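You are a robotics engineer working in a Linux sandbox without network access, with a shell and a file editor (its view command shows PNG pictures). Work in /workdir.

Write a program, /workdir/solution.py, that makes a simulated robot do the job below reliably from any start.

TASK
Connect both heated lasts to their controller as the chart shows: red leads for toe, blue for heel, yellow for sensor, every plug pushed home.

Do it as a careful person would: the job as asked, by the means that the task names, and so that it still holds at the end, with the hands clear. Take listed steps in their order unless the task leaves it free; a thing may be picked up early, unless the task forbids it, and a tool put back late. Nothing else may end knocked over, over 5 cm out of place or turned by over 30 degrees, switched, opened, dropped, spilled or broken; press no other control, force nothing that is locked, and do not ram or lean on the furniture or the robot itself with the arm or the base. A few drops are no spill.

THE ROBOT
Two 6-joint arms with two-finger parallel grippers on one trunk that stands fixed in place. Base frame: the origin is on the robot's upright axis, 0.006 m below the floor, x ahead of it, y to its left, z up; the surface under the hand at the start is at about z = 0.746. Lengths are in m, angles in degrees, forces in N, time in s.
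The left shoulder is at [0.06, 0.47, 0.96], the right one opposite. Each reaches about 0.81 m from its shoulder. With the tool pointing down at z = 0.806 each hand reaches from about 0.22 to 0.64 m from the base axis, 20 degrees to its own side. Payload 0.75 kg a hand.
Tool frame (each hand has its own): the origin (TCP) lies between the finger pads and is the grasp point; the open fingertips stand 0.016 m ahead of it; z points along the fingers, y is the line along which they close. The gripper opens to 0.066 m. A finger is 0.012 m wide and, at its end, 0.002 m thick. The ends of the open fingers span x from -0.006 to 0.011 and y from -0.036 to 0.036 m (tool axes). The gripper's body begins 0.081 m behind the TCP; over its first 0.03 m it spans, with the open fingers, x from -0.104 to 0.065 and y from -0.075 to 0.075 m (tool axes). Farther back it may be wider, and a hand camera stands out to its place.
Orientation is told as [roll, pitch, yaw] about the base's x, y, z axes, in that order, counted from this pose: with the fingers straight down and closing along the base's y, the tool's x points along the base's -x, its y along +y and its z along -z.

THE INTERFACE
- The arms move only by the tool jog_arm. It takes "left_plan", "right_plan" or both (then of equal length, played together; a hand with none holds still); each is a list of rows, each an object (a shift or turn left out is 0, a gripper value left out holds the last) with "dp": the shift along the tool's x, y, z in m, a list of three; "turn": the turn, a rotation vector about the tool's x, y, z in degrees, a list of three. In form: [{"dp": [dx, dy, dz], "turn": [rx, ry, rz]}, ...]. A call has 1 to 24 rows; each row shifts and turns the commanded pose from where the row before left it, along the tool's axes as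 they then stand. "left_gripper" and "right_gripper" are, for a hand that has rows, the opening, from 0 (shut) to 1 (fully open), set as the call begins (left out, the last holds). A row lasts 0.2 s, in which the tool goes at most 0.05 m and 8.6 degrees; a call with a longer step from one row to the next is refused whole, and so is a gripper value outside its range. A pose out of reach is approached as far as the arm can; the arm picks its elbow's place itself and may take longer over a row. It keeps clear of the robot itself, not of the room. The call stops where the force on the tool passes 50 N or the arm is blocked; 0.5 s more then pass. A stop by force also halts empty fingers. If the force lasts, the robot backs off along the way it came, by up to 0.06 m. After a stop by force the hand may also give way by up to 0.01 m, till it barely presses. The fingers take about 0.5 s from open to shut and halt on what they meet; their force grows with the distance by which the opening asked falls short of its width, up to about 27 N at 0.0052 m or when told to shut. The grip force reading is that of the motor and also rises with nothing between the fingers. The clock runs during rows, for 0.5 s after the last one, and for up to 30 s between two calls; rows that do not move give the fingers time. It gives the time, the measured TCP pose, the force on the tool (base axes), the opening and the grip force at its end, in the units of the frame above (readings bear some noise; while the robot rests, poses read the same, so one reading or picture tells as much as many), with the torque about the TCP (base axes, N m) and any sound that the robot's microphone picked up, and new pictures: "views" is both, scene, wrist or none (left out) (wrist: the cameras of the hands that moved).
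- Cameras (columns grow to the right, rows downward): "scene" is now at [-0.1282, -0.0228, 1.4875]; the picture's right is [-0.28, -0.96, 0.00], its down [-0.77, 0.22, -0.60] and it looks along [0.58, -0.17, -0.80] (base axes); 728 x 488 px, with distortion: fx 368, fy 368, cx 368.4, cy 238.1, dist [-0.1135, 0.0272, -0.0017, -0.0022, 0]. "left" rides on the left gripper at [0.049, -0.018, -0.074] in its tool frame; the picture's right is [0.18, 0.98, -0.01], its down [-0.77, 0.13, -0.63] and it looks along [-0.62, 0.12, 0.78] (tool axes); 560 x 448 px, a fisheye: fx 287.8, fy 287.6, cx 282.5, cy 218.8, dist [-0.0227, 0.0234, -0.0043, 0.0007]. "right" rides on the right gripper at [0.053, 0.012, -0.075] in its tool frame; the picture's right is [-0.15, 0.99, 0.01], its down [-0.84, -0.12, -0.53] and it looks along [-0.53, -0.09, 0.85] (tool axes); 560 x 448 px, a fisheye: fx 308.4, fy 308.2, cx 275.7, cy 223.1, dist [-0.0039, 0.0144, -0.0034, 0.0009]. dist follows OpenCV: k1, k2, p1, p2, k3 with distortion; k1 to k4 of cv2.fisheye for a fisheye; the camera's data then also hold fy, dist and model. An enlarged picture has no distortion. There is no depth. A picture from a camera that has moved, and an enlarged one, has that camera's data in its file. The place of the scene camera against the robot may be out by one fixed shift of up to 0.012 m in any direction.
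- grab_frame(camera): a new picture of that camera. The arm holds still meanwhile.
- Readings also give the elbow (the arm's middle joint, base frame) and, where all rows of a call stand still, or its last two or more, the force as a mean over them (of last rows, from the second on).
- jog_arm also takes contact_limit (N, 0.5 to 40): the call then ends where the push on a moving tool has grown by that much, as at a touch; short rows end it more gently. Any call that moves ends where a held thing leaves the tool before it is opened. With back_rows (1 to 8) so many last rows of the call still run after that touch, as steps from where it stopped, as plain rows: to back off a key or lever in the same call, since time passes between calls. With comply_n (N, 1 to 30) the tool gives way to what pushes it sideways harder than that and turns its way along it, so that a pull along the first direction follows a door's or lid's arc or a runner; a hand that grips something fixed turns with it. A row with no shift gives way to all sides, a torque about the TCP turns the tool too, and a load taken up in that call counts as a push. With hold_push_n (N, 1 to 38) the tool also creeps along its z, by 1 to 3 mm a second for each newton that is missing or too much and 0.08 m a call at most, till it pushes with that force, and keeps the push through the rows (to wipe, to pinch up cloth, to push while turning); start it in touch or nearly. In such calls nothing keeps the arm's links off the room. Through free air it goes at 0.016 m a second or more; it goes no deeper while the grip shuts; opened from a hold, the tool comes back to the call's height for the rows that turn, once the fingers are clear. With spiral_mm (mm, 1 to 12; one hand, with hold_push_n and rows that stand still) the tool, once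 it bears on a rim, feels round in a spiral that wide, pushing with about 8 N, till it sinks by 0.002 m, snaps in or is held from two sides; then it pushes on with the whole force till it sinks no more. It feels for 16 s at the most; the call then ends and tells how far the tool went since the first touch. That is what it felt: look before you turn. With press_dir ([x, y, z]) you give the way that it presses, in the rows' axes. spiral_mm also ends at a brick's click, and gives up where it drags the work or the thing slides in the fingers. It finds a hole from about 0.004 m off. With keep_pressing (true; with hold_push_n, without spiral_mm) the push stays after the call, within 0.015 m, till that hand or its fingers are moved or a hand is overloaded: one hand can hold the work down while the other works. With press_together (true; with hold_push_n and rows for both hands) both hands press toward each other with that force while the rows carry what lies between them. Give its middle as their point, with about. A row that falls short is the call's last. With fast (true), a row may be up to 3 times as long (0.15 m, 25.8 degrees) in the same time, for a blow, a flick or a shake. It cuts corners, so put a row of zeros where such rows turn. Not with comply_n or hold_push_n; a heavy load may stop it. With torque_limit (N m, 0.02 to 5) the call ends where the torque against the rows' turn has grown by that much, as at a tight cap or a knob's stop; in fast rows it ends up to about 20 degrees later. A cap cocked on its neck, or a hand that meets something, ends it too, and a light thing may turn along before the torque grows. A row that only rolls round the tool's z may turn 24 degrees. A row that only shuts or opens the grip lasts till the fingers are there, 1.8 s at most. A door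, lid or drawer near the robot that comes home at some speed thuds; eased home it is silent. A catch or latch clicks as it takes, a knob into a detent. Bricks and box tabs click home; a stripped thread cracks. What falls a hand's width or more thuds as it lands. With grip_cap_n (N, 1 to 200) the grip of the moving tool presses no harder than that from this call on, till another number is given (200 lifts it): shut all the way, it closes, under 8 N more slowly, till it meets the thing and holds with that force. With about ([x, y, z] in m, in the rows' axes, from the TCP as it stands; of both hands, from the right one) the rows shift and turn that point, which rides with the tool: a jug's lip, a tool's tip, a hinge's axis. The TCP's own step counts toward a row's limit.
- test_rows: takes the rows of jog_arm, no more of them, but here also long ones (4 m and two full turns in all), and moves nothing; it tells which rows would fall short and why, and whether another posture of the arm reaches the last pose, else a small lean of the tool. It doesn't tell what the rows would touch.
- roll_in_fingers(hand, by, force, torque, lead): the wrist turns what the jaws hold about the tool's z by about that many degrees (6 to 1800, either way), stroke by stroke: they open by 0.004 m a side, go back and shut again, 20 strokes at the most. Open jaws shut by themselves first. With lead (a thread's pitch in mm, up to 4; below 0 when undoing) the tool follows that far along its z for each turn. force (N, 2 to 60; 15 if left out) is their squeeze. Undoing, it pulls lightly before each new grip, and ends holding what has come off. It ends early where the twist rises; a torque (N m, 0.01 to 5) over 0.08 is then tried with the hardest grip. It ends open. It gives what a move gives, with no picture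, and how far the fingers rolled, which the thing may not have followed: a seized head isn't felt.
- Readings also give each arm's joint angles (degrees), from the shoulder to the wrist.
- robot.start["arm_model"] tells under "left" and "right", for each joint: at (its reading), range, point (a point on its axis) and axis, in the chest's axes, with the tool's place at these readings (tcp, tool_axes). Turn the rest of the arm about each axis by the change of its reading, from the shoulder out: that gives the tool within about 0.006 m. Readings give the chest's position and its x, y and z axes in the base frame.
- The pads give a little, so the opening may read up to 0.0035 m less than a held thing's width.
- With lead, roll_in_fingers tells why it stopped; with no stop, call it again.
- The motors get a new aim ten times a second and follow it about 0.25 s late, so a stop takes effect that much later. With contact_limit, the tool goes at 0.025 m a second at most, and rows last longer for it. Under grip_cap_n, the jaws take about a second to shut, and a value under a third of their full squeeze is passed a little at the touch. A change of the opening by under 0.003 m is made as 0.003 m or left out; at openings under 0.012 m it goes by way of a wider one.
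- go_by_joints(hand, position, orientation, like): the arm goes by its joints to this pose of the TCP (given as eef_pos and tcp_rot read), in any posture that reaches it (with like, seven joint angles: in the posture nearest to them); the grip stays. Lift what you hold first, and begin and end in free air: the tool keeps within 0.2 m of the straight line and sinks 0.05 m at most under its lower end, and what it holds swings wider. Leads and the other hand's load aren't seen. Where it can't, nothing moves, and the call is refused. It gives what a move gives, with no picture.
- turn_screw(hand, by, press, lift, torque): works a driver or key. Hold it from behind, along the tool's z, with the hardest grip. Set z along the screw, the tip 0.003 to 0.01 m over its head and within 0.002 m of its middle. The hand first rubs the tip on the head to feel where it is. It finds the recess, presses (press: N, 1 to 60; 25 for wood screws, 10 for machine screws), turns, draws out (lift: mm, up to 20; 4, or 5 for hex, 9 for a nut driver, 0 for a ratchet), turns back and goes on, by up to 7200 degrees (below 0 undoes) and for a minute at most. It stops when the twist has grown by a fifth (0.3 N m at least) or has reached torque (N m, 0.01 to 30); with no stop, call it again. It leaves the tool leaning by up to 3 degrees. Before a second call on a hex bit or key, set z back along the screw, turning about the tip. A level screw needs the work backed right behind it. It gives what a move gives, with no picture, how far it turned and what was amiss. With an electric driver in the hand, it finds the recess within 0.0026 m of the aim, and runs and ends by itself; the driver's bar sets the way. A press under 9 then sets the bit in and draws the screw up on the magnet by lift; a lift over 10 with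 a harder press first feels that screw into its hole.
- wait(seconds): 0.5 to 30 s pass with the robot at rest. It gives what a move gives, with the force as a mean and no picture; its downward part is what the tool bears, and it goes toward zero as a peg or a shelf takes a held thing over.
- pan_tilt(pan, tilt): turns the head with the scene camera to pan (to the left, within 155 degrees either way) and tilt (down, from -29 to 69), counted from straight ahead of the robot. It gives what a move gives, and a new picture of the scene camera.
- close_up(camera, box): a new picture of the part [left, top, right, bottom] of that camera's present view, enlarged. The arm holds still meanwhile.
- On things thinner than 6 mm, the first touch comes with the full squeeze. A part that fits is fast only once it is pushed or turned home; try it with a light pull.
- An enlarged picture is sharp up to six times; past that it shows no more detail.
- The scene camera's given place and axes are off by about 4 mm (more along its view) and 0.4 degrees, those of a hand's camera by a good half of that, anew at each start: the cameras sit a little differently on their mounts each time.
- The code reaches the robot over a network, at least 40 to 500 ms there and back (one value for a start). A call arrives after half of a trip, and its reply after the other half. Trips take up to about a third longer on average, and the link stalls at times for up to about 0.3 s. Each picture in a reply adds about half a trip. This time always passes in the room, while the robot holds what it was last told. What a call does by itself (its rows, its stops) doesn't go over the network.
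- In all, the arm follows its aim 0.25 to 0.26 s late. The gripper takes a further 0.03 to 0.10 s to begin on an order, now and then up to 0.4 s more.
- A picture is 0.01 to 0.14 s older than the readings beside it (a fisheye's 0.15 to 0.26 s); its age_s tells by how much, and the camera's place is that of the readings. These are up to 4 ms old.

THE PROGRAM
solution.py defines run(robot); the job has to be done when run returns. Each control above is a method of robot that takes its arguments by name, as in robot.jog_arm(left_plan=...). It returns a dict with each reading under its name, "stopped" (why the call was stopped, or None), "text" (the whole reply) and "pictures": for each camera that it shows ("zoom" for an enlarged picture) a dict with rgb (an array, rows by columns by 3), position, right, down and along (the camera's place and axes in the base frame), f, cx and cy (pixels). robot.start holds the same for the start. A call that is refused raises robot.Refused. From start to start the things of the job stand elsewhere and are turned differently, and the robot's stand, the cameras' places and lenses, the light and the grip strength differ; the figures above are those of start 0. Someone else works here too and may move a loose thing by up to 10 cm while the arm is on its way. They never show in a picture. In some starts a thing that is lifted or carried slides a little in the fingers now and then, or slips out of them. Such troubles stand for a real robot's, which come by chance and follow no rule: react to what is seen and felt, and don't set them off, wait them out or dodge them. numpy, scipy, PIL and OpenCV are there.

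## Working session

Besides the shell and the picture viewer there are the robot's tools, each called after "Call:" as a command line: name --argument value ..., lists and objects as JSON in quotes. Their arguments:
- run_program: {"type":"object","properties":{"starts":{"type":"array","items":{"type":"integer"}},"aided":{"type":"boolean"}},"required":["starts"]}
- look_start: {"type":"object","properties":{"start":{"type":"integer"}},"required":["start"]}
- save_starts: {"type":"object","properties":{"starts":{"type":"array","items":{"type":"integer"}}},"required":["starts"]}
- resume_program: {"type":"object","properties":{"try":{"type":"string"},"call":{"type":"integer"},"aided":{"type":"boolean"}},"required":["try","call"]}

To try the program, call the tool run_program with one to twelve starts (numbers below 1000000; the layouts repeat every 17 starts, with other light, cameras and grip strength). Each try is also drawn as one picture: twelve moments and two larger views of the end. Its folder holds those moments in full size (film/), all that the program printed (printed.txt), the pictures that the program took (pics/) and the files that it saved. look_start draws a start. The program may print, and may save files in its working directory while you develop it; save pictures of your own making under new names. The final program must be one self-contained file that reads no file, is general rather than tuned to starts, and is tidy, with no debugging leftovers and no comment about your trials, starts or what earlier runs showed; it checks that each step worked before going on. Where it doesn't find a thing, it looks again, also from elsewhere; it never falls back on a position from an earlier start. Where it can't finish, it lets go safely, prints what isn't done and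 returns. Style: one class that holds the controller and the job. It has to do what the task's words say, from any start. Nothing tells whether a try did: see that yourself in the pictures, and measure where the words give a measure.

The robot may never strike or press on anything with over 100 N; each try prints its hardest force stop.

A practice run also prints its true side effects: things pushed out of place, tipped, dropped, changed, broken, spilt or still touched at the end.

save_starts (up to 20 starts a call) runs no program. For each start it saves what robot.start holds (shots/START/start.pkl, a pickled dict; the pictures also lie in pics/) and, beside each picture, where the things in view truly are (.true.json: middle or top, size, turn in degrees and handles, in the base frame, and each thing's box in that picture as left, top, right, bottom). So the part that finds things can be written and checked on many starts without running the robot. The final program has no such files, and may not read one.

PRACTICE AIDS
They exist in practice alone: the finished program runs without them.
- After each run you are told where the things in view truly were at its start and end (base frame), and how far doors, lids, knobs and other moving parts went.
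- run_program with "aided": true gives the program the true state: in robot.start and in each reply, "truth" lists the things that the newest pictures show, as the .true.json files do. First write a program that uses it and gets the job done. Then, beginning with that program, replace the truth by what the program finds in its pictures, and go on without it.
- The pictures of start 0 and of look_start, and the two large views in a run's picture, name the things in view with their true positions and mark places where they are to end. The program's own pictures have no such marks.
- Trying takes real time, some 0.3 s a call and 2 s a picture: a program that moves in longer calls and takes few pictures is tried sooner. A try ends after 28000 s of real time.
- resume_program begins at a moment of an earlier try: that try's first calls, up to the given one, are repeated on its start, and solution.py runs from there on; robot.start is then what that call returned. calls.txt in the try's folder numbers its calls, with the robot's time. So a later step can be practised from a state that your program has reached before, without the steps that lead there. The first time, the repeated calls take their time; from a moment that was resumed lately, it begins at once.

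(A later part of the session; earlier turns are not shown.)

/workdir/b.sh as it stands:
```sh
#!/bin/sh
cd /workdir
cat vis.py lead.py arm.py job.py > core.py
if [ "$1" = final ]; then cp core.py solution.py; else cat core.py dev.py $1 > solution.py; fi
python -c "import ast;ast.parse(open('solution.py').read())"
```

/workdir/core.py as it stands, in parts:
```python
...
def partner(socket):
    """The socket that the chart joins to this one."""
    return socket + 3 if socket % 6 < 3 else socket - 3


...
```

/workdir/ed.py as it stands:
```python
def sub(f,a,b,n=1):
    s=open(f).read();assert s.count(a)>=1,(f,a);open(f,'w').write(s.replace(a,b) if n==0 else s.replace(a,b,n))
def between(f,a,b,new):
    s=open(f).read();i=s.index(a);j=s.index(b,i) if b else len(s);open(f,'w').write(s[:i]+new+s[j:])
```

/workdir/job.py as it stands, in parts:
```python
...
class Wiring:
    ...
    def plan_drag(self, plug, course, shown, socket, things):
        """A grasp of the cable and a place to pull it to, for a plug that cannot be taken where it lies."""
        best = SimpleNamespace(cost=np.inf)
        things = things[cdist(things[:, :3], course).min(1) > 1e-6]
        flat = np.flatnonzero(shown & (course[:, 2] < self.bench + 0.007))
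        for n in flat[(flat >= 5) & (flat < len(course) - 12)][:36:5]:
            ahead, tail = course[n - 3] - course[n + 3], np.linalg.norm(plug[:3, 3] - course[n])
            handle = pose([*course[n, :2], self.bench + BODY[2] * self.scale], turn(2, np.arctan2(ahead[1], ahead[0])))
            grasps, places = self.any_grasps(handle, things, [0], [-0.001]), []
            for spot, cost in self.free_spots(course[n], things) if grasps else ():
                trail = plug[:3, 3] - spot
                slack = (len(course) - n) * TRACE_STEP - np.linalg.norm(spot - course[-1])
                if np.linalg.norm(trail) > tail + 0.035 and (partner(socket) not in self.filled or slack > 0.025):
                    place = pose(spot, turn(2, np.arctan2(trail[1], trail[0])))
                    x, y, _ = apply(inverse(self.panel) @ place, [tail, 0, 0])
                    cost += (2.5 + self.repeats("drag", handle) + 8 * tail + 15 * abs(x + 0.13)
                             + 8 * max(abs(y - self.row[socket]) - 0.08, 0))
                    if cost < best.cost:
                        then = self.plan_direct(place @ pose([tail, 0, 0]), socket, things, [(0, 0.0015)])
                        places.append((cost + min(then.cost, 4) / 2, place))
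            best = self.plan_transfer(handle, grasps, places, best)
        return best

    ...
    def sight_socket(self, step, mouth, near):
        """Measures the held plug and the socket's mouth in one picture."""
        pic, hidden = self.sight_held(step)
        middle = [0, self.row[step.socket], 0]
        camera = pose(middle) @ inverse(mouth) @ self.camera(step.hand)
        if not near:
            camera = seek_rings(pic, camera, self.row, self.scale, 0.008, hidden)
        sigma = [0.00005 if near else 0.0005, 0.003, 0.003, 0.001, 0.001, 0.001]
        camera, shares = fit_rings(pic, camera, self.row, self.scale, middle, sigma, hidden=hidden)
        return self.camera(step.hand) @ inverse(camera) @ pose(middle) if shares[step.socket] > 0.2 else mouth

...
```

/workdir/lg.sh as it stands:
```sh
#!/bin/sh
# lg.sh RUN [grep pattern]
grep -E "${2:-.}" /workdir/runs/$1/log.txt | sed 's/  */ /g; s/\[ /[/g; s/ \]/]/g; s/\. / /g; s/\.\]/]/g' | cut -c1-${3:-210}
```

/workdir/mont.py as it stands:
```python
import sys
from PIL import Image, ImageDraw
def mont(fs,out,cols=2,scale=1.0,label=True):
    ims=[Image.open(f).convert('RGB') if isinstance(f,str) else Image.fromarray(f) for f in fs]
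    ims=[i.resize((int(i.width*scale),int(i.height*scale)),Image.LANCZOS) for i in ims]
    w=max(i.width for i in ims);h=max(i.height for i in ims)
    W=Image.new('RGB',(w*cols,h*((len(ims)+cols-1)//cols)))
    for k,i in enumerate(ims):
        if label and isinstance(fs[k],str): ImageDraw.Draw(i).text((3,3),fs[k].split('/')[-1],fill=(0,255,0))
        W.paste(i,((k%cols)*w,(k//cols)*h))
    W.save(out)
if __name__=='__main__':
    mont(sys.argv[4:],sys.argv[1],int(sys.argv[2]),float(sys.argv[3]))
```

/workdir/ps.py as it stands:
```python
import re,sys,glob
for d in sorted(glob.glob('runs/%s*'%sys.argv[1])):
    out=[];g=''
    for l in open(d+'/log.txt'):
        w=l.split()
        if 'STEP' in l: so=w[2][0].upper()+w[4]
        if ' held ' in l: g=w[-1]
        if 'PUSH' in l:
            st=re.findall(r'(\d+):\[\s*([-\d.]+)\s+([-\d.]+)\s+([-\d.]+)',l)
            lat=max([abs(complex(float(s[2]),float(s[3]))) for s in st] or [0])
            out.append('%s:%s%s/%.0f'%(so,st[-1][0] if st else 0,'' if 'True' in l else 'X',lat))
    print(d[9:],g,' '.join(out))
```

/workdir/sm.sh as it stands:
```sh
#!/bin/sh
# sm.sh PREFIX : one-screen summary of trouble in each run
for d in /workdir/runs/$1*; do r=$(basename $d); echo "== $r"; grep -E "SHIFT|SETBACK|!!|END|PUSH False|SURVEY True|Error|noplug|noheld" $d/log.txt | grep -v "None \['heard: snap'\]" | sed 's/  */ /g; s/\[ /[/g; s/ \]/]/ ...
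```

```bash
cd /workdir && ./lg.sh 019_start5 . 220 | head -50; ls runs/019_start5 runs/019_start5/film; sed -n 328,345p runs/019_start5/calls.txt | cut -c1-200
```

```text
 331 SURVEY False home [0, 1, 3, 4, 5, 7, 8, 10, 11] ['r##', 'roo', 'b##', 'b##', 'y##', 'yo#'] t=661
 331 STEP left yellow 2 cost 5.4 at [-97.8 183 -32.5] [0 0 64.6] grasp [0 0 -0] z8 SHIFT-drag [-200 103 -32.5] [0 0 46.1]
 332 mv [-2.5 -0.4 -0.2] [-8 10 3]
 334 mv [-0 -0.8 -0.2] [-9 8 5]
 335 grip 0.0036
 336 mv [-2.5 1 -2.2] [5 -6 -5]
 337 !! jog_arm stopped in row 13 (left hand): the arm was blocked; the commanded pose is now the measured one ['stopped in row 13 (left hand): the arm was blocked; the commanded pose is now the measured one']
 337 SETBACK stopped in row 13 (left hand): the arm was blocked; the commanded pose is now the measured one
 338 mv [2.4 -0.8 4.3] [1 0 3]
 339 mv [2.5 -0.4 4.3] [1 5 4]
 341 mv [3.2 -2.3 1.8] [4 0 -8]
 342 mv [-4.2 -1.6 -0.4] [7 -1 4]
 346 SURVEY False home [0, 1, 3, 4, 5, 7, 8, 10, 11] ['r##', 'roo', 'b##', 'b##', 'y##', 'yo#'] t=728
 346 STEP right yellow 2 cost 5.9 at [-123.8 123.9 -32.5] [0 0 107.2] grasp [-30 0 -0] z9 SHIFT-drag [-160 43.9 -32.5] [0 0 68.7]
 348 mv [0.3 0.7 -3] [-9 -9 3]
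 350 mv [-2 1 -0.9] [-12 -11 4]
 351 grip 0.0026
 352 mv [-0.8 1.9 -2.5] [8 8 -6]
 353 mv [-0.5 1.3 -1.2] [-0 1 3]
 354 mv [2 2.7 0.5] [-2 -1 5]
 356 mv [0.3 3.4 1.6] [6 5 -7]
 357 mv [-2.4 2.8 -3.6] [-6 1 -5]
 361 SURVEY False home [0, 1, 3, 4, 5, 7, 8, 10, 11] ['r##', 'roo', 'b##', 'b##', 'y##', 'y#o'] t=772
 361 STEP left yellow 2 cost 2.1 at [-126.6 215.4 -32.5] [0 0 74.6] grasp [-35 0 -0] z15 
 362 mv [-3.2 0.4 -3.7] [-10 14 2]
 363 plug [0.7, 0.69, 0.28, 0.56, 0.53] [0.5 -6.1 -1.4] [-1.6 0.6 -4.8]
 364 mv [-2.4 2.4 -4.8] [-4 6 3]
 365 plug [0.69, 0.25, 0.26, 0.61, 0.47] [-0.5 0 -0.6] [0.7 -0.3 0]
 366 mv [-0.2 0.4 0.5] [-9 12 4]
 367 grip 0.0129
 368 mv [-0.3 -0.7 -1.1] [7 -10 -5]
 369 held [0.59, 0.61, 0.61, 0.37, 0.49, 0.37] [1.5 -0.5 -0] [-0 -0.4 0.1] c-1 0.0129 33.1
 370 mv [-0.7 -2.2 1.6] [1 -3 4]
 371 held [0.77, 0.77, 0.74, 0.42, 0.7, 0.09] [-1 -0.1 0.6] [-0 -0.2 0.4] c-1 0.0129 33.2
 371 ring 0.20 [0.1 0.9 0.2] plug [-58.7 -3.2 2] [0.1 -0.3 -0.2]
 372 mv [-1 -1 0.2] [-6 7 2]
 373 mv [0.4 -0.8 0.8] [-7 8 3]
 374 held [0.66, 0.69, 0.67, 0.16, 0.31, 0.19] [0 0.1 -0.1] [0 0 0.1] c-1 0.0129 33.1
 374 ring 0.16 [0 0 0] plug [-39.2 -0.9 0.8] [-0.2 -0.2 -0.2]
 375 mv [-1 -0.8 0.4] [-7 7 3]
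 376 mv [0.4 -0.9 1.9] [-7 8 3]
 377 mv [0 -1.1 1.2] [8 -9 -6]
 378 mv [-0.1 -0.7 0.5] [5 -6 -7]
 379 held [0.64, 0.64, 0.52, 0.26, 0.52, 0.24] [0.2 -0 -0] [-0 -0.7 -0.4] c-1 0.0129 32.5
 379 ring 0.23 [-0.1 0.2 -0.4] plug [-56.5 -0.9 0.9] [-0 -0.6 -0.6]
 380 mv [0.7 0.4 -0.1] [-8 8 2]
 381 mv [0.3 -0.7 -0.8] [-6 6 3]
 382 held [0.67, 0.69, 0.7, 0.21, 0.63, 0.16] [0 0 -0.1] [0 0.3 0] c-1 0.0129 33.5
 382 ring 0.17 [0 0 0] plug [-39.5 -0.7 -0.9] [-0.1 0.6 0.2]
 383 mv [-0.3 0 0.3] [-8 6 4]
runs/019_start5:
calls.txt
d0331_top.jpg
d0346_top.jpg
d0361_top.jpg
d0363_plug.jpg
d0365_plug.jpg
d0369_held.jpg
d0371_ring.jpg
d0374_ring.jpg
d0379_ring.jpg
d0382_ring.jpg
d0396_top.jpg
film
film.png
log.txt
pics
printed.txt
s0328.pkl
s0343.pkl
s0358.pkl
s0393.pkl
solution.py

runs/019_start5/film:
00_0s.png
01_29s.png
02_66s.png
03_96s.png
04_146s.png
05_183s.png
06_263s.png
07_326s.png
08_459s.png
09_579s.png
10_763s.png
11_818s.png
328 676.8 s go_by_joints
329 677.0 s close_up
330 677.3 s close_up
331 677.6 s close_up
332 685.2 s jog_arm
333 685.4 s close_up
334 688.0 s jog_arm
335 689.8 s jog_arm
336 692.3 s jog_arm
337 696.0 s jog_arm
338 698.9 s jog_arm
339 701.6 s jog_arm
340 703.3 s jog_arm
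341 706.4 s jog_arm
342 712.4 s jog_arm
343 713.4 s go_by_joints
344 713.6 s close_up
345 713.9 s close_up
```

```bash
cd /workdir && python mont.py v/m.png 1 0.8 runs/019_start5/d0331_top.jpg runs/019_start5/d0346_top.jpg
```

```text
(no output)
```

View /workdir/v/m.png

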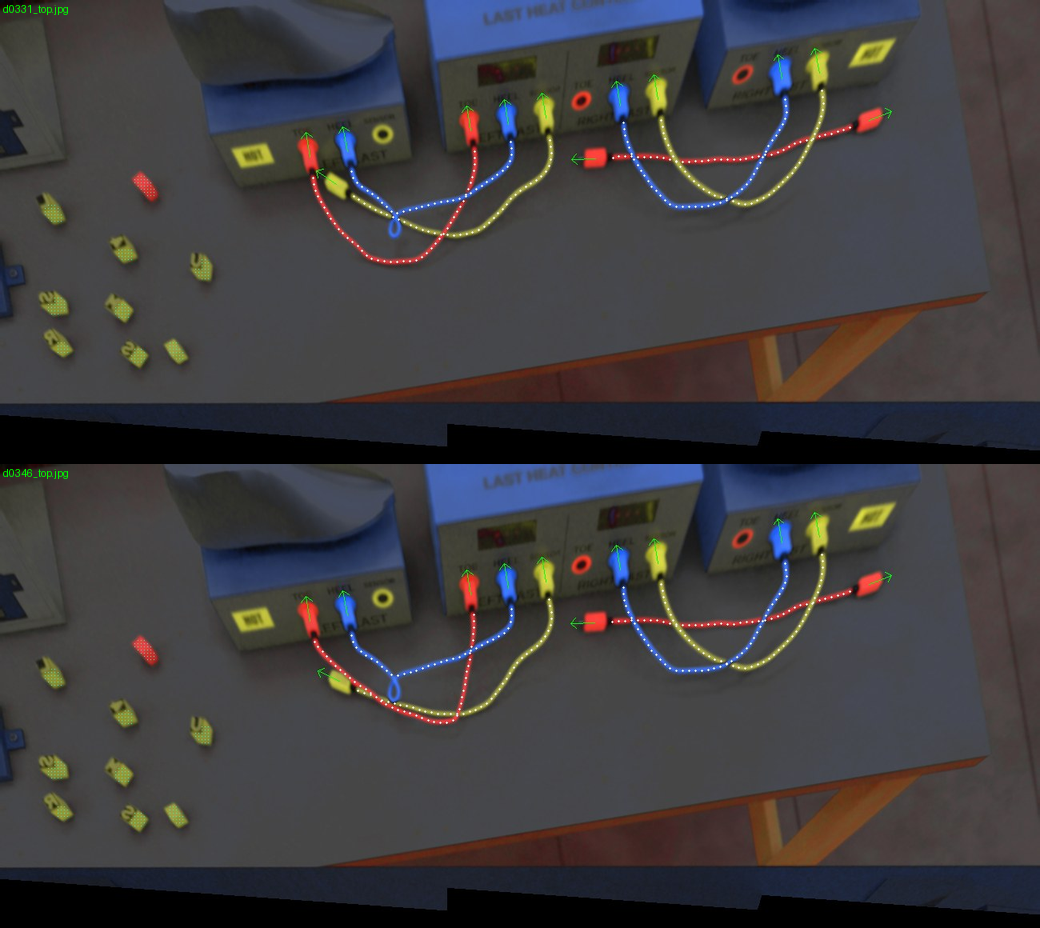

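```bash
cd /workdir && python mont.py v/m.png 2 0.9 runs/019_start5/d0371_ring.jpg runs/019_start5/d0374_ring.jpg
```

```text
(no output)
```

View /workdir/v/m.png

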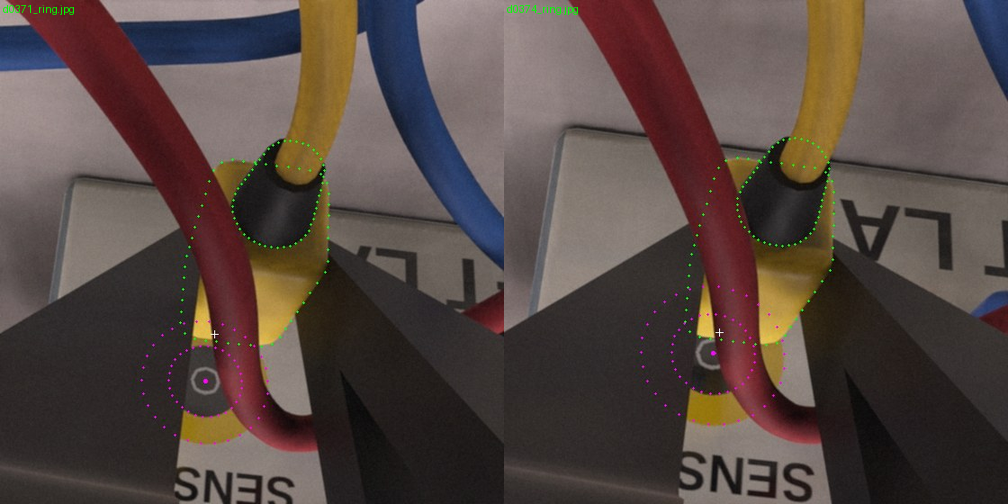

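```bash
cd /workdir && python - <<'E'
from ed import *
sub('job.py',"shares[step.socket] > 0.2 else","shares[step.socket] > 0.15 else")
sub('job.py',"""        flat = np.flatnonzero(shown & (course[:, 2] < self.bench + 0.007))
""","""        flat = np.flatnonzero(shown & (course[:, 2] < self.bench + 0.007))
        snags = (cdist(course[:, :2], things[:, :2]).min(1, initial=1) < 0.005) & (partner(socket) in self.filled)
""")
sub('job.py',"""8 * max(abs(y - self.row[socket]) - 0.08, 0))""","""8 * max(abs(y - self.row[socket]) - 0.08, 0) + 3 * snags[n:-12].any())""")
E
./b.sh
```

```text
(no output)
```

Call:
run_program --starts '[0,3,6,7,8,9]' --aided true

```text
start 0: the program ran to its end; ended at 738 s after 392 calls; force stops 0; side effects: none; picture: runs/020_start0/film.png
truly, at the start (base frame, m): red lead middle [0.366, 0.096, 0.749]; red plug middle [0.362, 0.27, 0.753], turned -69.0 degrees; red plug middle [0.332, -0.075, 0.753], turned -145.0 degrees; blue lead middle [0.535, 0.135, 0.749]; blue plug middle [0.522, 0.311, 0.753], turned -84.0 degrees; blue plug middle [0.55, -0.04, 0.753], turned -111.0 degrees; yellow lead middle [0.494, 0.046, 0.749]; yellow plug middle [0.52, 0.221, 0.753], turned -45.0 degrees; yellow plug middle [0.434, -0.121, 0.753], turned -147.0 degrees; red lead middle [0.451, -0.405, 0.749]; red plug middle [0.432, -0.231, 0.754], turned -84.0 degrees; red plug middle [0.476, -0.577, 0.753], turned -95.0 degrees; blue lead middle [0.461, -0.306, 0.749]; blue plug middle [0.354, -0.167, 0.753], turned -40.0 degrees; blue plug middle [0.557, -0.453, 0.753], turned -66.0 degrees; yellow lead middle [0.351, -0.413, 0.749]
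truly, at the end (base frame, m): red lead middle [0.452, 0.082, 0.778]; red plug middle [0.528, 0.184, 0.791], turned 15.0 degrees; red plug middle [0.544, -0.005, 0.791], turned 100.0 degrees; blue lead middle [0.458, 0.035, 0.774]; blue plug middle [0.532, 0.136, 0.79], turned 1.0 degrees; blue plug middle [0.549, -0.053, 0.791], turned -150.0 degrees; yellow lead middle [0.461, -0.013, 0.776]; yellow plug middle [0.538, 0.089, 0.791], turned -35.0 degrees; yellow plug middle [0.555, -0.1, 0.791], turned -132.0 degrees; red lead middle [0.487, -0.252, 0.769]; red plug middle [0.556, -0.149, 0.791], turned -58.0 degrees; red plug middle [0.572, -0.338, 0.791], turned -84.0 degrees; blue lead middle [0.49, -0.29, 0.768]; blue plug middle [0.561, -0.196, 0.791], turned -7.0 degrees; blue plug middle [0.576, -0.386, 0.791], turned -88.0 degrees; yellow lead middle [0.489, -0.343, 0.777]
All twelve plugs are home.

start 3: the program ran to its end; ended at 786 s after 418 calls; force stops 0; side effects: none; picture: runs/020_start3/film.png
truly, at the start (base frame, m): red lead middle [0.357, 0.099, 0.749]; red plug middle [0.403, 0.253, 0.752], turned -178.0 degrees; red plug middle [0.332, -0.067, 0.752], turned 3.0 degrees; blue lead middle [0.213, 0.14, 0.748]; blue plug middle [0.206, 0.311, 0.752], turned -94.0 degrees; blue plug middle [0.257, -0.025, 0.752], turned -120.0 degrees; yellow lead middle [0.38, 0.171, 0.749]; yellow plug middle [0.298, 0.325, 0.752], turned -153.0 degrees; yellow plug middle [0.395, 0.004, 0.752], turned -31.0 degrees; red lead middle [0.479, -0.358, 0.748]; red plug middle [0.477, -0.187, 0.752], turned -102.0 degrees; red plug middle [0.532, -0.517, 0.752], turned -96.0 degrees; blue lead middle [0.403, -0.254, 0.748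]; blue plug middle [0.434, -0.098, 0.752], turned -88.0 degrees; blue plug middle [0.468, -0.406, 0.752], turned -82.0 degrees; yellow lead middle [0.383, -0.347, 0.748]
truly, at the end (base frame, m): red lead middle [0.359, 0.145, 0.771]; red plug middle [0.42, 0.254, 0.787], turned 50.0 degrees; red plug middle [0.45, 0.06, 0.787], turned 177.0 degrees; blue lead middle [0.361, 0.104, 0.774]; blue plug middle [0.427, 0.21, 0.787], turned 138.0 degrees; blue plug middle [0.456, 0.015, 0.787], turned -145.0 degrees; yellow lead middle [0.372, 0.062, 0.769]; yellow plug middle [0.436, 0.165, 0.787], turned 38.0 degrees; yellow plug middle [0.465, -0.03, 0.787], turned -82.0 degrees; red lead middle [0.405, -0.184, 0.77]; red plug middle [0.469, -0.075, 0.787], turned -81.0 degrees; red plug middle [0.497, -0.269, 0.787], turned -175.0 degrees; blue lead middle [0.411, -0.229, 0.772]; blue plug middle [0.476, -0.119, 0.787], turned 45.0 degrees; blue plug middle [0.504, -0.313, 0.787], turned 138.0 degrees; yellow lead middle [0.419, -0.267, 0.772]
All twelve plugs are home.

start 6: the program ran to its end; ended at 948 s after 478 calls; force stops 0; side effects: none; picture: runs/020_start6/film.png
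truly, at the start (base frame, m): red lead middle [0.425, 0.157, 0.743]; red plug middle [0.375, 0.318, 0.744], turned -101.0 degrees; red plug middle [0.38, 0.013, 0.745], turned -138.0 degrees; blue lead middle [0.428, 0.153, 0.741]; blue plug middle [0.466, 0.321, 0.744], turned -76.0 degrees; blue plug middle [0.4, -0.018, 0.745], turned -103.0 degrees; yellow lead middle [0.483, 0.095, 0.741]; yellow plug middle [0.468, 0.269, 0.744], turned 122.0 degrees; yellow plug middle [0.479, -0.08, 0.744], turned -127.0 degrees; red lead middle [0.361, -0.236, 0.741]; red plug middle [0.412, -0.074, 0.744], turned -84.0 degrees; red plug middle [0.373, -0.405, 0.744], turned -64.0 degrees; blue lead middle [0.444, -0.329, 0.741]; blue plug middle [0.442, -0.158, 0.745], turned -67.0 degrees; blue plug middle [0.421, -0.502, 0.744], turned 163.0 degrees; yellow lead middle [0.33, -0.357, 0.741]
truly, at the end (base frame, m): red lead middle [0.455, 0.13, 0.77]; red plug middle [0.554, 0.21, 0.781], turned -93.0 degrees; red plug middle [0.518, 0.019, 0.78], turned 158.0 degrees; blue lead middle [0.453, 0.094, 0.77]; blue plug middle [0.544, 0.165, 0.78], turned -62.0 degrees; blue plug middle [0.509, -0.026, 0.78], turned -174.0 degrees; yellow lead middle [0.441, 0.037, 0.768]; yellow plug middle [0.539, 0.119, 0.78], turned -48.0 degrees; yellow plug middle [0.504, -0.072, 0.78], turned 96.0 degrees; red lead middle [0.419, -0.222, 0.776]; red plug middle [0.493, -0.117, 0.78], turned 5.0 degrees; red plug middle [0.458, -0.308, 0.78], turned 137.0 degrees; blue lead middle [0.429, -0.286, 0.789]; blue plug middle [0.484, -0.164, 0.78], turned -93.0 degrees; blue plug middle [0.449, -0.354, 0.781], turned 38.0 degrees; yellow lead middle [0.381, -0.303, 0.772]
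All twelve plugs are home.

start 7: the program ran to its end; ended at 1091 s after 555 calls; force stops 0; side effects: none; picture: runs/020_start7/film.png
truly, at the start (base frame, m): red lead middle [0.228, 0.239, 0.742]; red plug middle [0.246, 0.408, 0.746], turned -72.0 degrees; red plug middle [0.189, 0.071, 0.746], turned -139.0 degrees; blue lead middle [0.415, 0.373, 0.743]; blue plug middle [0.404, 0.531, 0.746], turned -7.0 degrees; blue plug middle [0.387, 0.205, 0.746], turned -107.0 degrees; yellow lead middle [0.396, 0.233, 0.742]; yellow plug middle [0.356, 0.403, 0.746], turned -39.0 degrees; yellow plug middle [0.397, 0.058, 0.746], turned -112.0 degrees; red lead middle [0.37, -0.071, 0.743]; red plug middle [0.33, 0.096, 0.746], turned -89.0 degrees; red plug middle [0.412, -0.233, 0.746], turned -97.0 degrees; blue lead middle [0.308, -0.072, 0.742]; blue plug middle [0.265, 0.097, 0.746], turned -58.0 degrees; blue plug middle [0.354, -0.24, 0.746], turned -93.0 degrees; yellow lead middle [0.295, -0.186, 0.742]
truly, at the end (base frame, m): red lead middle [0.358, 0.285, 0.763]; red plug middle [0.43, 0.385, 0.78], turned 46.0 degrees; red plug middle [0.44, 0.186, 0.781], turned 112.0 degrees; blue lead middle [0.362, 0.237, 0.761]; blue plug middle [0.432, 0.34, 0.781], turned 137.0 degrees; blue plug middle [0.441, 0.142, 0.78], turned -148.0 degrees; yellow lead middle [0.359, 0.194, 0.763]; yellow plug middle [0.435, 0.296, 0.781], turned 43.0 degrees; yellow plug middle [0.445, 0.098, 0.781], turned -110.0 degrees; red lead middle [0.37, -0.05, 0.764]; red plug middle [0.445, 0.053, 0.781], turned -8.0 degrees; red plug middle [0.453, -0.144, 0.781], turned -13.0 degrees; blue lead middle [0.37, -0.094, 0.766]; blue plug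 middle [0.446, 0.009, 0.78], turned 20.0 degrees; blue plug middle [0.453, -0.189, 0.78], turned 142.0 degrees; yellow lead middle [0.372, -0.138, 0.768]
All twelve plugs are home.

start 8: the program ran to its end; ended at 47 s after 21 calls; force stops 0; side effects: none; picture: runs/020_start8/film.png
truly, at the start (base frame, m): red lead middle [0.289, 0.283, 0.736]; red plug middle [0.292, 0.454, 0.74], turned -109.0 degrees; red plug middle [0.291, 0.113, 0.74], turned -11.0 degrees; blue lead middle [0.347, 0.193, 0.738]; blue plug middle [0.36, 0.352, 0.74], turned -131.0 degrees; blue plug middle [0.433, 0.05, 0.74], turned 173.0 degrees; yellow lead middle [0.348, 0.266, 0.736]; yellow plug middle [0.396, 0.436, 0.74], turned -38.0 degrees; yellow plug middle [0.336, 0.092, 0.74], turned -114.0 degrees; red lead middle [0.309, -0.183, 0.736]; red plug middle [0.254, -0.038, 0.74], turned -9.0 degrees; red plug middle [0.254, -0.329, 0.74], turned -171.0 degrees; blue lead middle [0.448, -0.212, 0.736]; blue plug middle [0.426, -0.039, 0.74], turned -64.0 degrees; blue plug middle [0.456, -0.385, 0.74], turned -142.0 degrees; yellow lead middle [0.38, -0.281, 0.736]
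truly, at the end (base frame, m): red lead middle [0.289, 0.283, 0.736]; red plug middle [0.292, 0.454, 0.74], turned -109.0 degrees; red plug middle [0.291, 0.113, 0.74], turned -11.0 degrees; blue lead middle [0.347, 0.193, 0.738]; blue plug middle [0.36, 0.352, 0.74], turned -131.0 degrees; blue plug middle [0.433, 0.05, 0.74], turned 173.0 degrees; yellow lead middle [0.348, 0.266, 0.736]; yellow plug middle [0.396, 0.436, 0.74], turned -38.0 degrees; yellow plug middle [0.336, 0.092, 0.74], turned -114.0 degrees; red lead middle [0.309, -0.183, 0.736]; red plug middle [0.254, -0.038, 0.74], turned -9.0 degrees; red plug middle [0.254, -0.329, 0.74], turned -171.0 degrees; blue lead middle [0.448, -0.212, 0.736]; blue plug middle [0.426, -0.039, 0.74], turned -64.0 degrees; blue plug middle [0.456, -0.385, 0.74], turned -142.0 degrees; yellow lead middle [0.38, -0.281, 0.736]
Stopped: row 12 steps farther than a row can; nothing moved.
Not done: the red plug for the left last is not in.
Not done: the blue plug for the left last is not in.
Not done: the yellow plug for the left last is not in.
Not done: the red plug for the controller's left side is not in.
Not done: the blue plug for the controller's left side is not in.
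Not done: the yellow plug for the controller's left side is not in.
Not done: the red plug for the controller's right side is not in.
Not done: the blue plug for the controller's right side is not in.
Not done: the yellow plug for the controller's right side is not in.
Not done: the red plug for the right last is not in.
Not done: the blue plug for the right last is not in.
Not done: the yellow plug for the right last is not in.

start 9: the program ran to its end; ended at 76 s after 35 calls; force stops 0; side effects: none; picture: runs/020_start9/film.png
truly, at the start (base frame, m): red lead middle [0.361, 0.228, 0.753]; red plug middle [0.399, 0.391, 0.756], turned 164.0 degrees; red plug middle [0.342, 0.061, 0.756], turned -15.0 degrees; blue lead middle [0.517, 0.16, 0.751]; blue plug middle [0.514, 0.332, 0.754], turned -58.0 degrees; blue plug middle [0.517, -0.014, 0.754], turned -112.0 degrees; yellow lead middle [0.355, 0.179, 0.752]; yellow plug middle [0.346, 0.354, 0.755], turned -73.0 degrees; yellow plug middle [0.343, 0.003, 0.754], turned -141.0 degrees; red lead middle [0.36, -0.261, 0.752]; red plug middle [0.382, -0.091, 0.755], turned -78.0 degrees; red plug middle [0.328, -0.431, 0.754], turned -32.0 degrees; blue lead middle [0.383, -0.212, 0.757]; blue plug middle [0.47, -0.103, 0.755], turned -159.0 degrees; blue plug middle [0.44, -0.339, 0.755], turned -44.0 degrees; yellow lead middle [0.365, -0.3, 0.753]
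truly, at the end (base frame, m): red lead middle [0.361, 0.228, 0.753]; red plug middle [0.399, 0.391, 0.756], turned 164.0 degrees; red plug middle [0.342, 0.061, 0.756], turned -15.0 degrees; blue lead middle [0.517, 0.16, 0.751]; blue plug middle [0.514, 0.332, 0.754], turned -58.0 degrees; blue plug middle [0.517, -0.014, 0.754], turned -112.0 degrees; yellow lead middle [0.355, 0.179, 0.752]; yellow plug middle [0.346, 0.354, 0.755], turned -73.0 degrees; yellow plug middle [0.343, 0.003, 0.754], turned -141.0 degrees; red lead middle [0.36, -0.261, 0.752]; red plug middle [0.382, -0.091, 0.755], turned -78.0 degrees; red plug middle [0.328, -0.431, 0.754], turned -32.0 degrees; blue lead middle [0.383, -0.212, 0.757]; blue plug middle [0.47, -0.103, 0.755], turned -159.0 degrees; blue plug middle [0.44, -0.339, 0.755], turned -44.0 degrees; yellow lead middle [0.365, -0.3, 0.753]
Stopped: row 8 steps farther than a row can; nothing moved.
Not done: the red plug for the left last is not in.
Not done: the blue plug for the left last is not in.
Not done: the yellow plug for the left last is not in.
Not done: the red plug for the controller's left side is not in.
Not done: the blue plug for the controller's left side is not in.
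Not done: the yellow plug for the controller's left side is not in.
Not done: the red plug for the controller's right side is not in.
Not done: the blue plug for the controller's right side is not in.
Not done: the yellow plug for the controller's right side is not in.
Not done: the red plug for the right last is not in.
Not done: the blue plug for the right last is not in.
Not done: the yellow plug for the right last is not in.
```

```bash
cd /workdir && ./sm.sh 020 170; ./lg.sh 020_start8; ./lg.sh 020_start9; python ps.py 020 | tail -20
```

```text
== 020_start0
 207 STEP left blue 1 cost 4.6 at [-14 433.7 -34.3] [90.3] grasp [-30 12 180] z13 SHIFT-shift [-125 393.7 -34.3] [82.4]
 392 END 12 missing [] steps 13 t=812
== 020_start3
 177 STEP right blue 7 cost 6.9 at [-83.5 -68.6 -32.3] [46.6] grasp [-15 0 -0] z9 SHIFT-drag [-160 -68.6 -32.3] [15.2]
 339 STEP right blue 4 cost 2.7 at [-215.2 56.6 -32.3] [-77.4] grasp [-15 -12 0] z14 SHIFT-shift [-160 56.6 -32.3] [-58.1]
 418 END 12 missing [] steps 14 t=874
== 020_start6
 69 STEP right yellow 5 cost 7.3 at [-72.9 -20 -33] [-53.9] grasp [-30 0 -0] z9 SHIFT-drag [-200 20 -33] [-25.3]
 102 PUSH False [0.3 1.9 -0.6] 6:[0.6 1.6 -0.8] end [-0.3 2.4 -1.8]
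 203 STEP left blue 4 cost 5.0 at [-137.2 191.5 -33] [-126] grasp [-15 0 -0] z9 SHIFT-drag [-125 351.5 -33] [-93.2]
 303 STEP right blue 7 cost 3.6 at [-60.2 -71.5 -33] [100] grasp [0 -22 -0] z14 SHIFT-shift [-200 -31.5 -33] [129.9]
 407 STEP right blue 10 cost 6.1 at [-21.6 -341.1 -33] [-56.3] grasp [-15 32 -0] z16 SHIFT-shift [-200 -181.1 -33] [-177.8]
 431 STEP right blue 10 cost 7.4 at [-255.6 -189.9 -33] [-151.7] grasp [-15 0 -0] z9 SHIFT-drag [-125 -309.9 -33] [148.9]
 478 END 12 missing [] steps 17 t=1106
== 020_start7
 49 STEP left blue 4 cost 2.7 at [-65 131.6 -31.8] [-106.8] grasp [15 12 0] z14 SHIFT-shift [-125 131.6 -31.8] [-119]
 122 STEP left yellow 2 cost 2.9 at [-88.6 327.4 -31.8] [106.3] grasp [15 0 -0] z11 SHIFT-shift [-125 287.4 -31.8] [72.9]
 215 PUSH False [-1.7 5.2 0.5] 6:[0.5 6.1 1.6] end [0.3 6.1 1.7]
 226 PUSH False [-1.6 2.6 -0.8] 6:[-1.4 4 -0.9] end [-1.6 4.7 0.8]
 237 PUSH False [-1.7 3.8 -1.3] 6:[-1.7 5.6 -3] end [-1.8 5.3 -3.1]
 248 PUSH False [-2.1 4.3 -1.6] 6:[-2.1 6.1 -2.5] end [-2 6.6 -4.2]
 259 PUSH False [-1.8 2.9 -1.2] 6:[-1.7 4.4 -1] end [-1.9 4.2 0.4]
 270 PUSH False [-1.9 4.9 -2.3] 6:[-1.8 7.6 -4.8] end [-2.8 7.2 -8.1]
 272 SETBACK the pin did not go in
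 452 STEP left red 0 cost 3.2 at [-196.4 340.8 -31.8] [70] grasp [0 12 -0] z13 SHIFT-shift [-125 340.8 -31.8] [62.3]
 497 STEP left red 3 cost 4.6 at [-198.1 155.5 -31.8] [-131] grasp [-30 0 -0] z9 SHIFT-drag [-160 235.5 -31.8] [-123.5]
 512 STEP left red 3 cost 4.8 at [-215.8 158.6 -31.8] [-128.8] grasp [-30 0 -0] z9 SHIFT-drag [-160 198.6 -31.8] [-137.4]
 555 END 12 missing [] steps 18 t=1179
== 020_start8
 20 END 0 missing [0, 1, 2, 3, 4, 5, 6, 7, 8, 9, 10, 11] steps 0 t=34
== 020_start9
 34 END 0 missing [0, 1, 2, 3, 4, 5, 6, 7, 8, 9, 10, 11] steps 0 t=56
 7 mv [-0.1 0.3 -0.7] [-5 3 3]
 9 mv [1.3 0.9 0.7] [-4 6 4]
 11 mv [0.2 0.2 1.5] [-2 1 -4]
 13 mv [-0.1 -0.6 1.5] [6 -7 -3]
 15 mv [-0.2 2.1 -1.6] [2 -1 4]
 20 END 0 missing [0, 1, 2, 3, 4, 5, 6, 7, 8, 9, 10, 11] steps 0 t=34
 7 mv [-0.4 0 -0] [-6 5 0]
 9 mv [1.6 0.9 0.8] [-5 6 4]
 11 mv [0.4 0.4 0.4] [-3 9 2]
 13 mv [0.5 -0.2 0.3] [-0 -0 -6]
 15 mv [-0.3 -1.1 0.9] [8 -7 -2]
 17 mv [-0.6 1.2 -0.1] [-5 6 3]
 19 mv [-0.1 0 1.5] [1 -1 -5]
 20 CAL left [2.3 -1.5 5.2] [-1.5 0.5 0.2 3.3 0.3 -1.1] [0.2 -0.2 0.4 -2.5] [-0.9 0.8 -1.1] [-0.1 -0 -0] [6, 6, 4, 3, 3, 3] panel [527.6 -52.4 787.2] [0 0 -4] 0.972
 21 mv [-1.4 -0.6 -2] [-6 -4 3]
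 23 mv [-0.2 -0.2 0.3] [-5 -5 4]
 25 mv [-0.5 0.3 0.7] [-1 0 -7]
 27 mv [0.2 1.1 3] [7 6 -2]
 29 mv [-0.2 -1.1 -1.7] [2 -0 3]
 34 END 0 missing [0, 1, 2, 3, 4, 5, 6, 7, 8, 9, 10, 11] steps 0 t=56
start0 27.1 R7:11/0 R10:15/1 R6:11/1 R9:15/1 R11:19/1 R8:15/1 L1:15/1 R4:15/1 R5:11/1 L2:15/1 L0:19/1 L3:15/1
start3 21.3 L0:19/1 L3:11/0 L2:19/1 R10:11/1 R9:15/0 R6:11/0 R7:11/0 R5:15/2 R8:15/0 R11:19/1 R4:11/1 L1:25/1
start6 32.8 L2:19/1 R5:6X/2 R5:11/1 R9:19/2 R11:15/2 L1:15/1 L4:6/1 L0:15/0 L3:11/1 R8:19/1 R6:15/1 R7:15/1 R10:19/1
start7 19.8 L4:15/1 L1:15/2 L2:15/1 L5:19/1 R6:6X/6 R6:6X/4 R6:6X/6 R6:6X/7 R6:6X/5 R6:6X/9 R9:19/2 L6:19/1 R10:15/1 R7:15/1 R8:15/2 R11:15/1 L0:15/1 L3:15/2
start8  
start9  
```

```bash
cd /workdir && cat runs/020_start8/calls.txt | tail -8; tail -8 runs/020_start9/calls.txt; ./lg.sh 020_start7 . 170 | awk '$1>=196 && $1<=240' | grep -v " mv"; ls runs/020_start7 | grep -E "d02[0-7]"
```

```text
13 22.7 s jog_arm
14 22.7 s grab_frame
15 26.2 s jog_arm
16 26.3 s grab_frame
17 31.3 s jog_arm
18 36.1 s jog_arm
19 41.5 s jog_arm
20 46.9 s jog_arm
27 51.8 s jog_arm
28 51.9 s grab_frame
29 55.4 s jog_arm
30 55.5 s grab_frame
31 60.6 s jog_arm
32 65.4 s jog_arm
33 70.8 s jog_arm
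34 76.4 s jog_arm
 198 plug [0.9] [-0.6 -3.1 2.7] [2.2 0.4 0.8]
 200 plug [0.95] [-0.1 -0.6 -0.3] [0.1 -0.4 -0.1]
 202 grip 0.013
 204 held [0.91] [-0.2 0.7 0.9] [0 -0.1 -0.5] c2 0.013 20.1
 207 held [0.91] [-0.3 0.1 0.1] [-0 0.3 0.4] c2 0.013 20.1
 207 ring 0.12 [0 0 0] plug [-53.8 -0.2 0.1] [-0.3 0.2 0.8]
 210 held [0.81] [-0.2 0 0] [0 -0 -0] c3 0.013 19.9
 210 ring 0.00 [0 0 0] plug [-35.7 0.8 -0.4] [0.2 -0.1 0.1]
 215 PUSH False [-1.7 5.2 0.5] 6:[0.5 6.1 1.6] end [0.3 6.1 1.7]
 218 held [0.91] [0.3 -0 0.2] [0 -2.8 0.2] c3 0.013 20.0
 218 ring 0.00 [0 0 0] plug [-51 -2 -2.6] [-0.6 -2.6 0.4]
 221 held [0.86] [0 0 0] [0 0 -0] c2 0.013 20.2
 221 ring 0.00 [0 0 0] plug [-34.2 -0.9 0.1] [-0 -0.1 -0]
 226 PUSH False [-1.6 2.6 -0.8] 6:[-1.4 4 -0.9] end [-1.6 4.7 0.8]
 229 held [0.88] [-0.2 -0 0.1] [-0 0 -0.2] c2 0.013 20.1
 229 ring 0.00 [0 0 0] plug [-51 -1.6 -3.4] [-0.5 0.6 -0.1]
 232 held [0.83] [0 0 -0] [0 -0.1 0.1] c2 0.013 19.7
 232 ring 0.00 [0 0 0] plug [-34.7 -0.5 0.4] [0.1 0.1 0.2]
 237 PUSH False [-1.7 3.8 -1.3] 6:[-1.7 5.6 -3] end [-1.8 5.3 -3.1]
 240 held [0.9] [-0.1 -0 0.1] [-0 0 -0.1] c3 0.013 19.6
 240 ring 0.00 [0 0 0] plug [-50.3 -2.8 -3.4] [-0.5 0.2 0]
d0200_plug.jpg
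d0204_held.jpg
d0207_ring.jpg
d0210_ring.jpg
d0218_ring.jpg
d0221_ring.jpg
d0229_ring.jpg
d0232_ring.jpg
d0240_ring.jpg
d0243_ring.jpg
d0251_ring.jpg
d0254_ring.jpg
d0262_ring.jpg
d0265_ring.jpg
```

```bash
cd /workdir && cd runs/020_start7 && ls d019* d027* && python ../../mont.py ../../v/m.png 3 0.7 d0200_plug.jpg d0204_held.jpg d0207_ring.jpg d0210_ring.jpg d0218_ring.jpg d0265_ring.jpg; cd ../..; ./lg.sh 020_start7 . 170 | awk '$1>=190 && $1<=218' | grep -E "STEP|mv"; ./lg.sh 020_start7 CAL
```

```text
d0195_top.jpg
d0198_plug.jpg
 190 mv [1.4 0 1.3] [6 -9 -5]
 191 mv [-0.9 -2 3.5] [-1 -2 -5]
 195 STEP right red 6 cost 0.8 at [-128.1 25.2 -31.8] [0 0 102] grasp [-35 0 -0] z11 
 197 mv [2.2 -0 1] [-8 -12 3]
 199 mv [-0.1 0.3 1] [-8 -9 4]
 201 mv [0.3 0.8 1.5] [-9 -10 4]
 203 mv [-1 0.5 -1.9] [8 13 -6]
 206 mv [-1.5 -0.3 0] [-6 -14 3]
 208 mv [1.9 0.3 0.1] [-6 -12 2]
 209 mv [-0.6 0.7 -0.5] [-7 -15 3]
 211 mv [-1.7 0.9 0.6] [-8 -16 4]
 212 mv [1.2 0.7 0.2] [-8 -16 4]
 213 mv [-5.8 4.7 0.6] [-7 -7 2]
 216 mv [1.1 0.4 -2.3] [8 18 -6]
 217 mv [0.8 -1.8 -2.8] [8 18 -6]
 32 CAL left [-9.4 -8.8 -1.8] [-1.5 0.3 -0.2 1.1 -0.7 -1.6] [0.1 -0.3 0.5 -2.3] [1.7 0.3 0.1] [0 0 -0] [5, 6, 3, 3, 4, 3] panel [444.3 64.3 776] [0 0 2] 0.965
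 46 CAL right [-0.4 -8.3 -4.3] [0.4 -0.5 0.9 1.8 0.5 1.6] [0.5 -0.4 -0.5 -0.1] [0.3 1.9 2.7] [0.1 0 0] [6, 6, 4, 3, 4, 4] panel [444.3 64.3 776] [0 0 2] 0.965ls: cannot access 'd027*': No such file or directory
```

View /workdir/v/m.png

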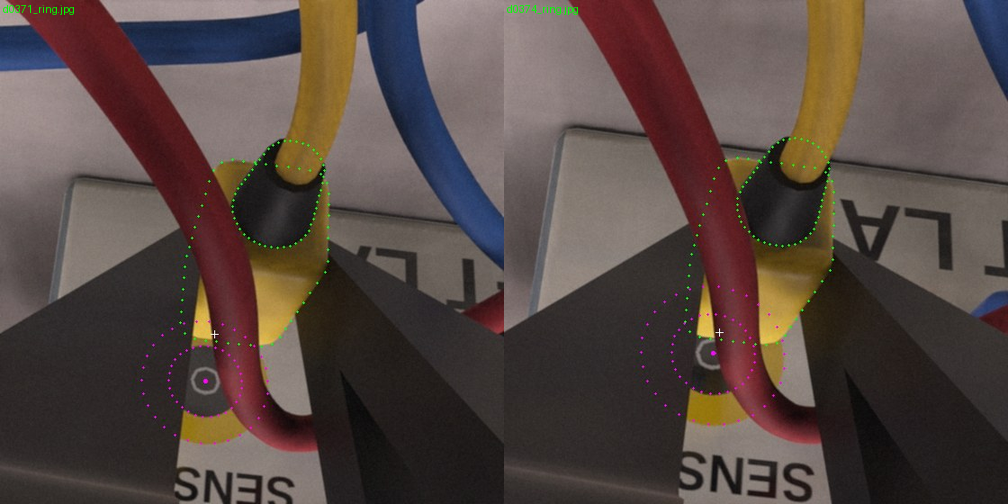

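```bash
cd /workdir && cat > mo.sh <<'E'
#!/bin/sh
# mo.sh RUN cols scale call_tag...  (montage of dev pictures into v/m.png)
r=$1; c=$2; s=$3; shift 3; f=""
for n in "$@"; do f="$f $(ls /workdir/runs/$r/d$(printf %04d $n)_*.jpg)"; done
python /workdir/mont.py /workdir/v/m.png $c $s $f
E
chmod +x mo.sh; ./mo.sh 020_start7 3 0.7 200 204 207 210 218 265
```

```text
(no output)
```

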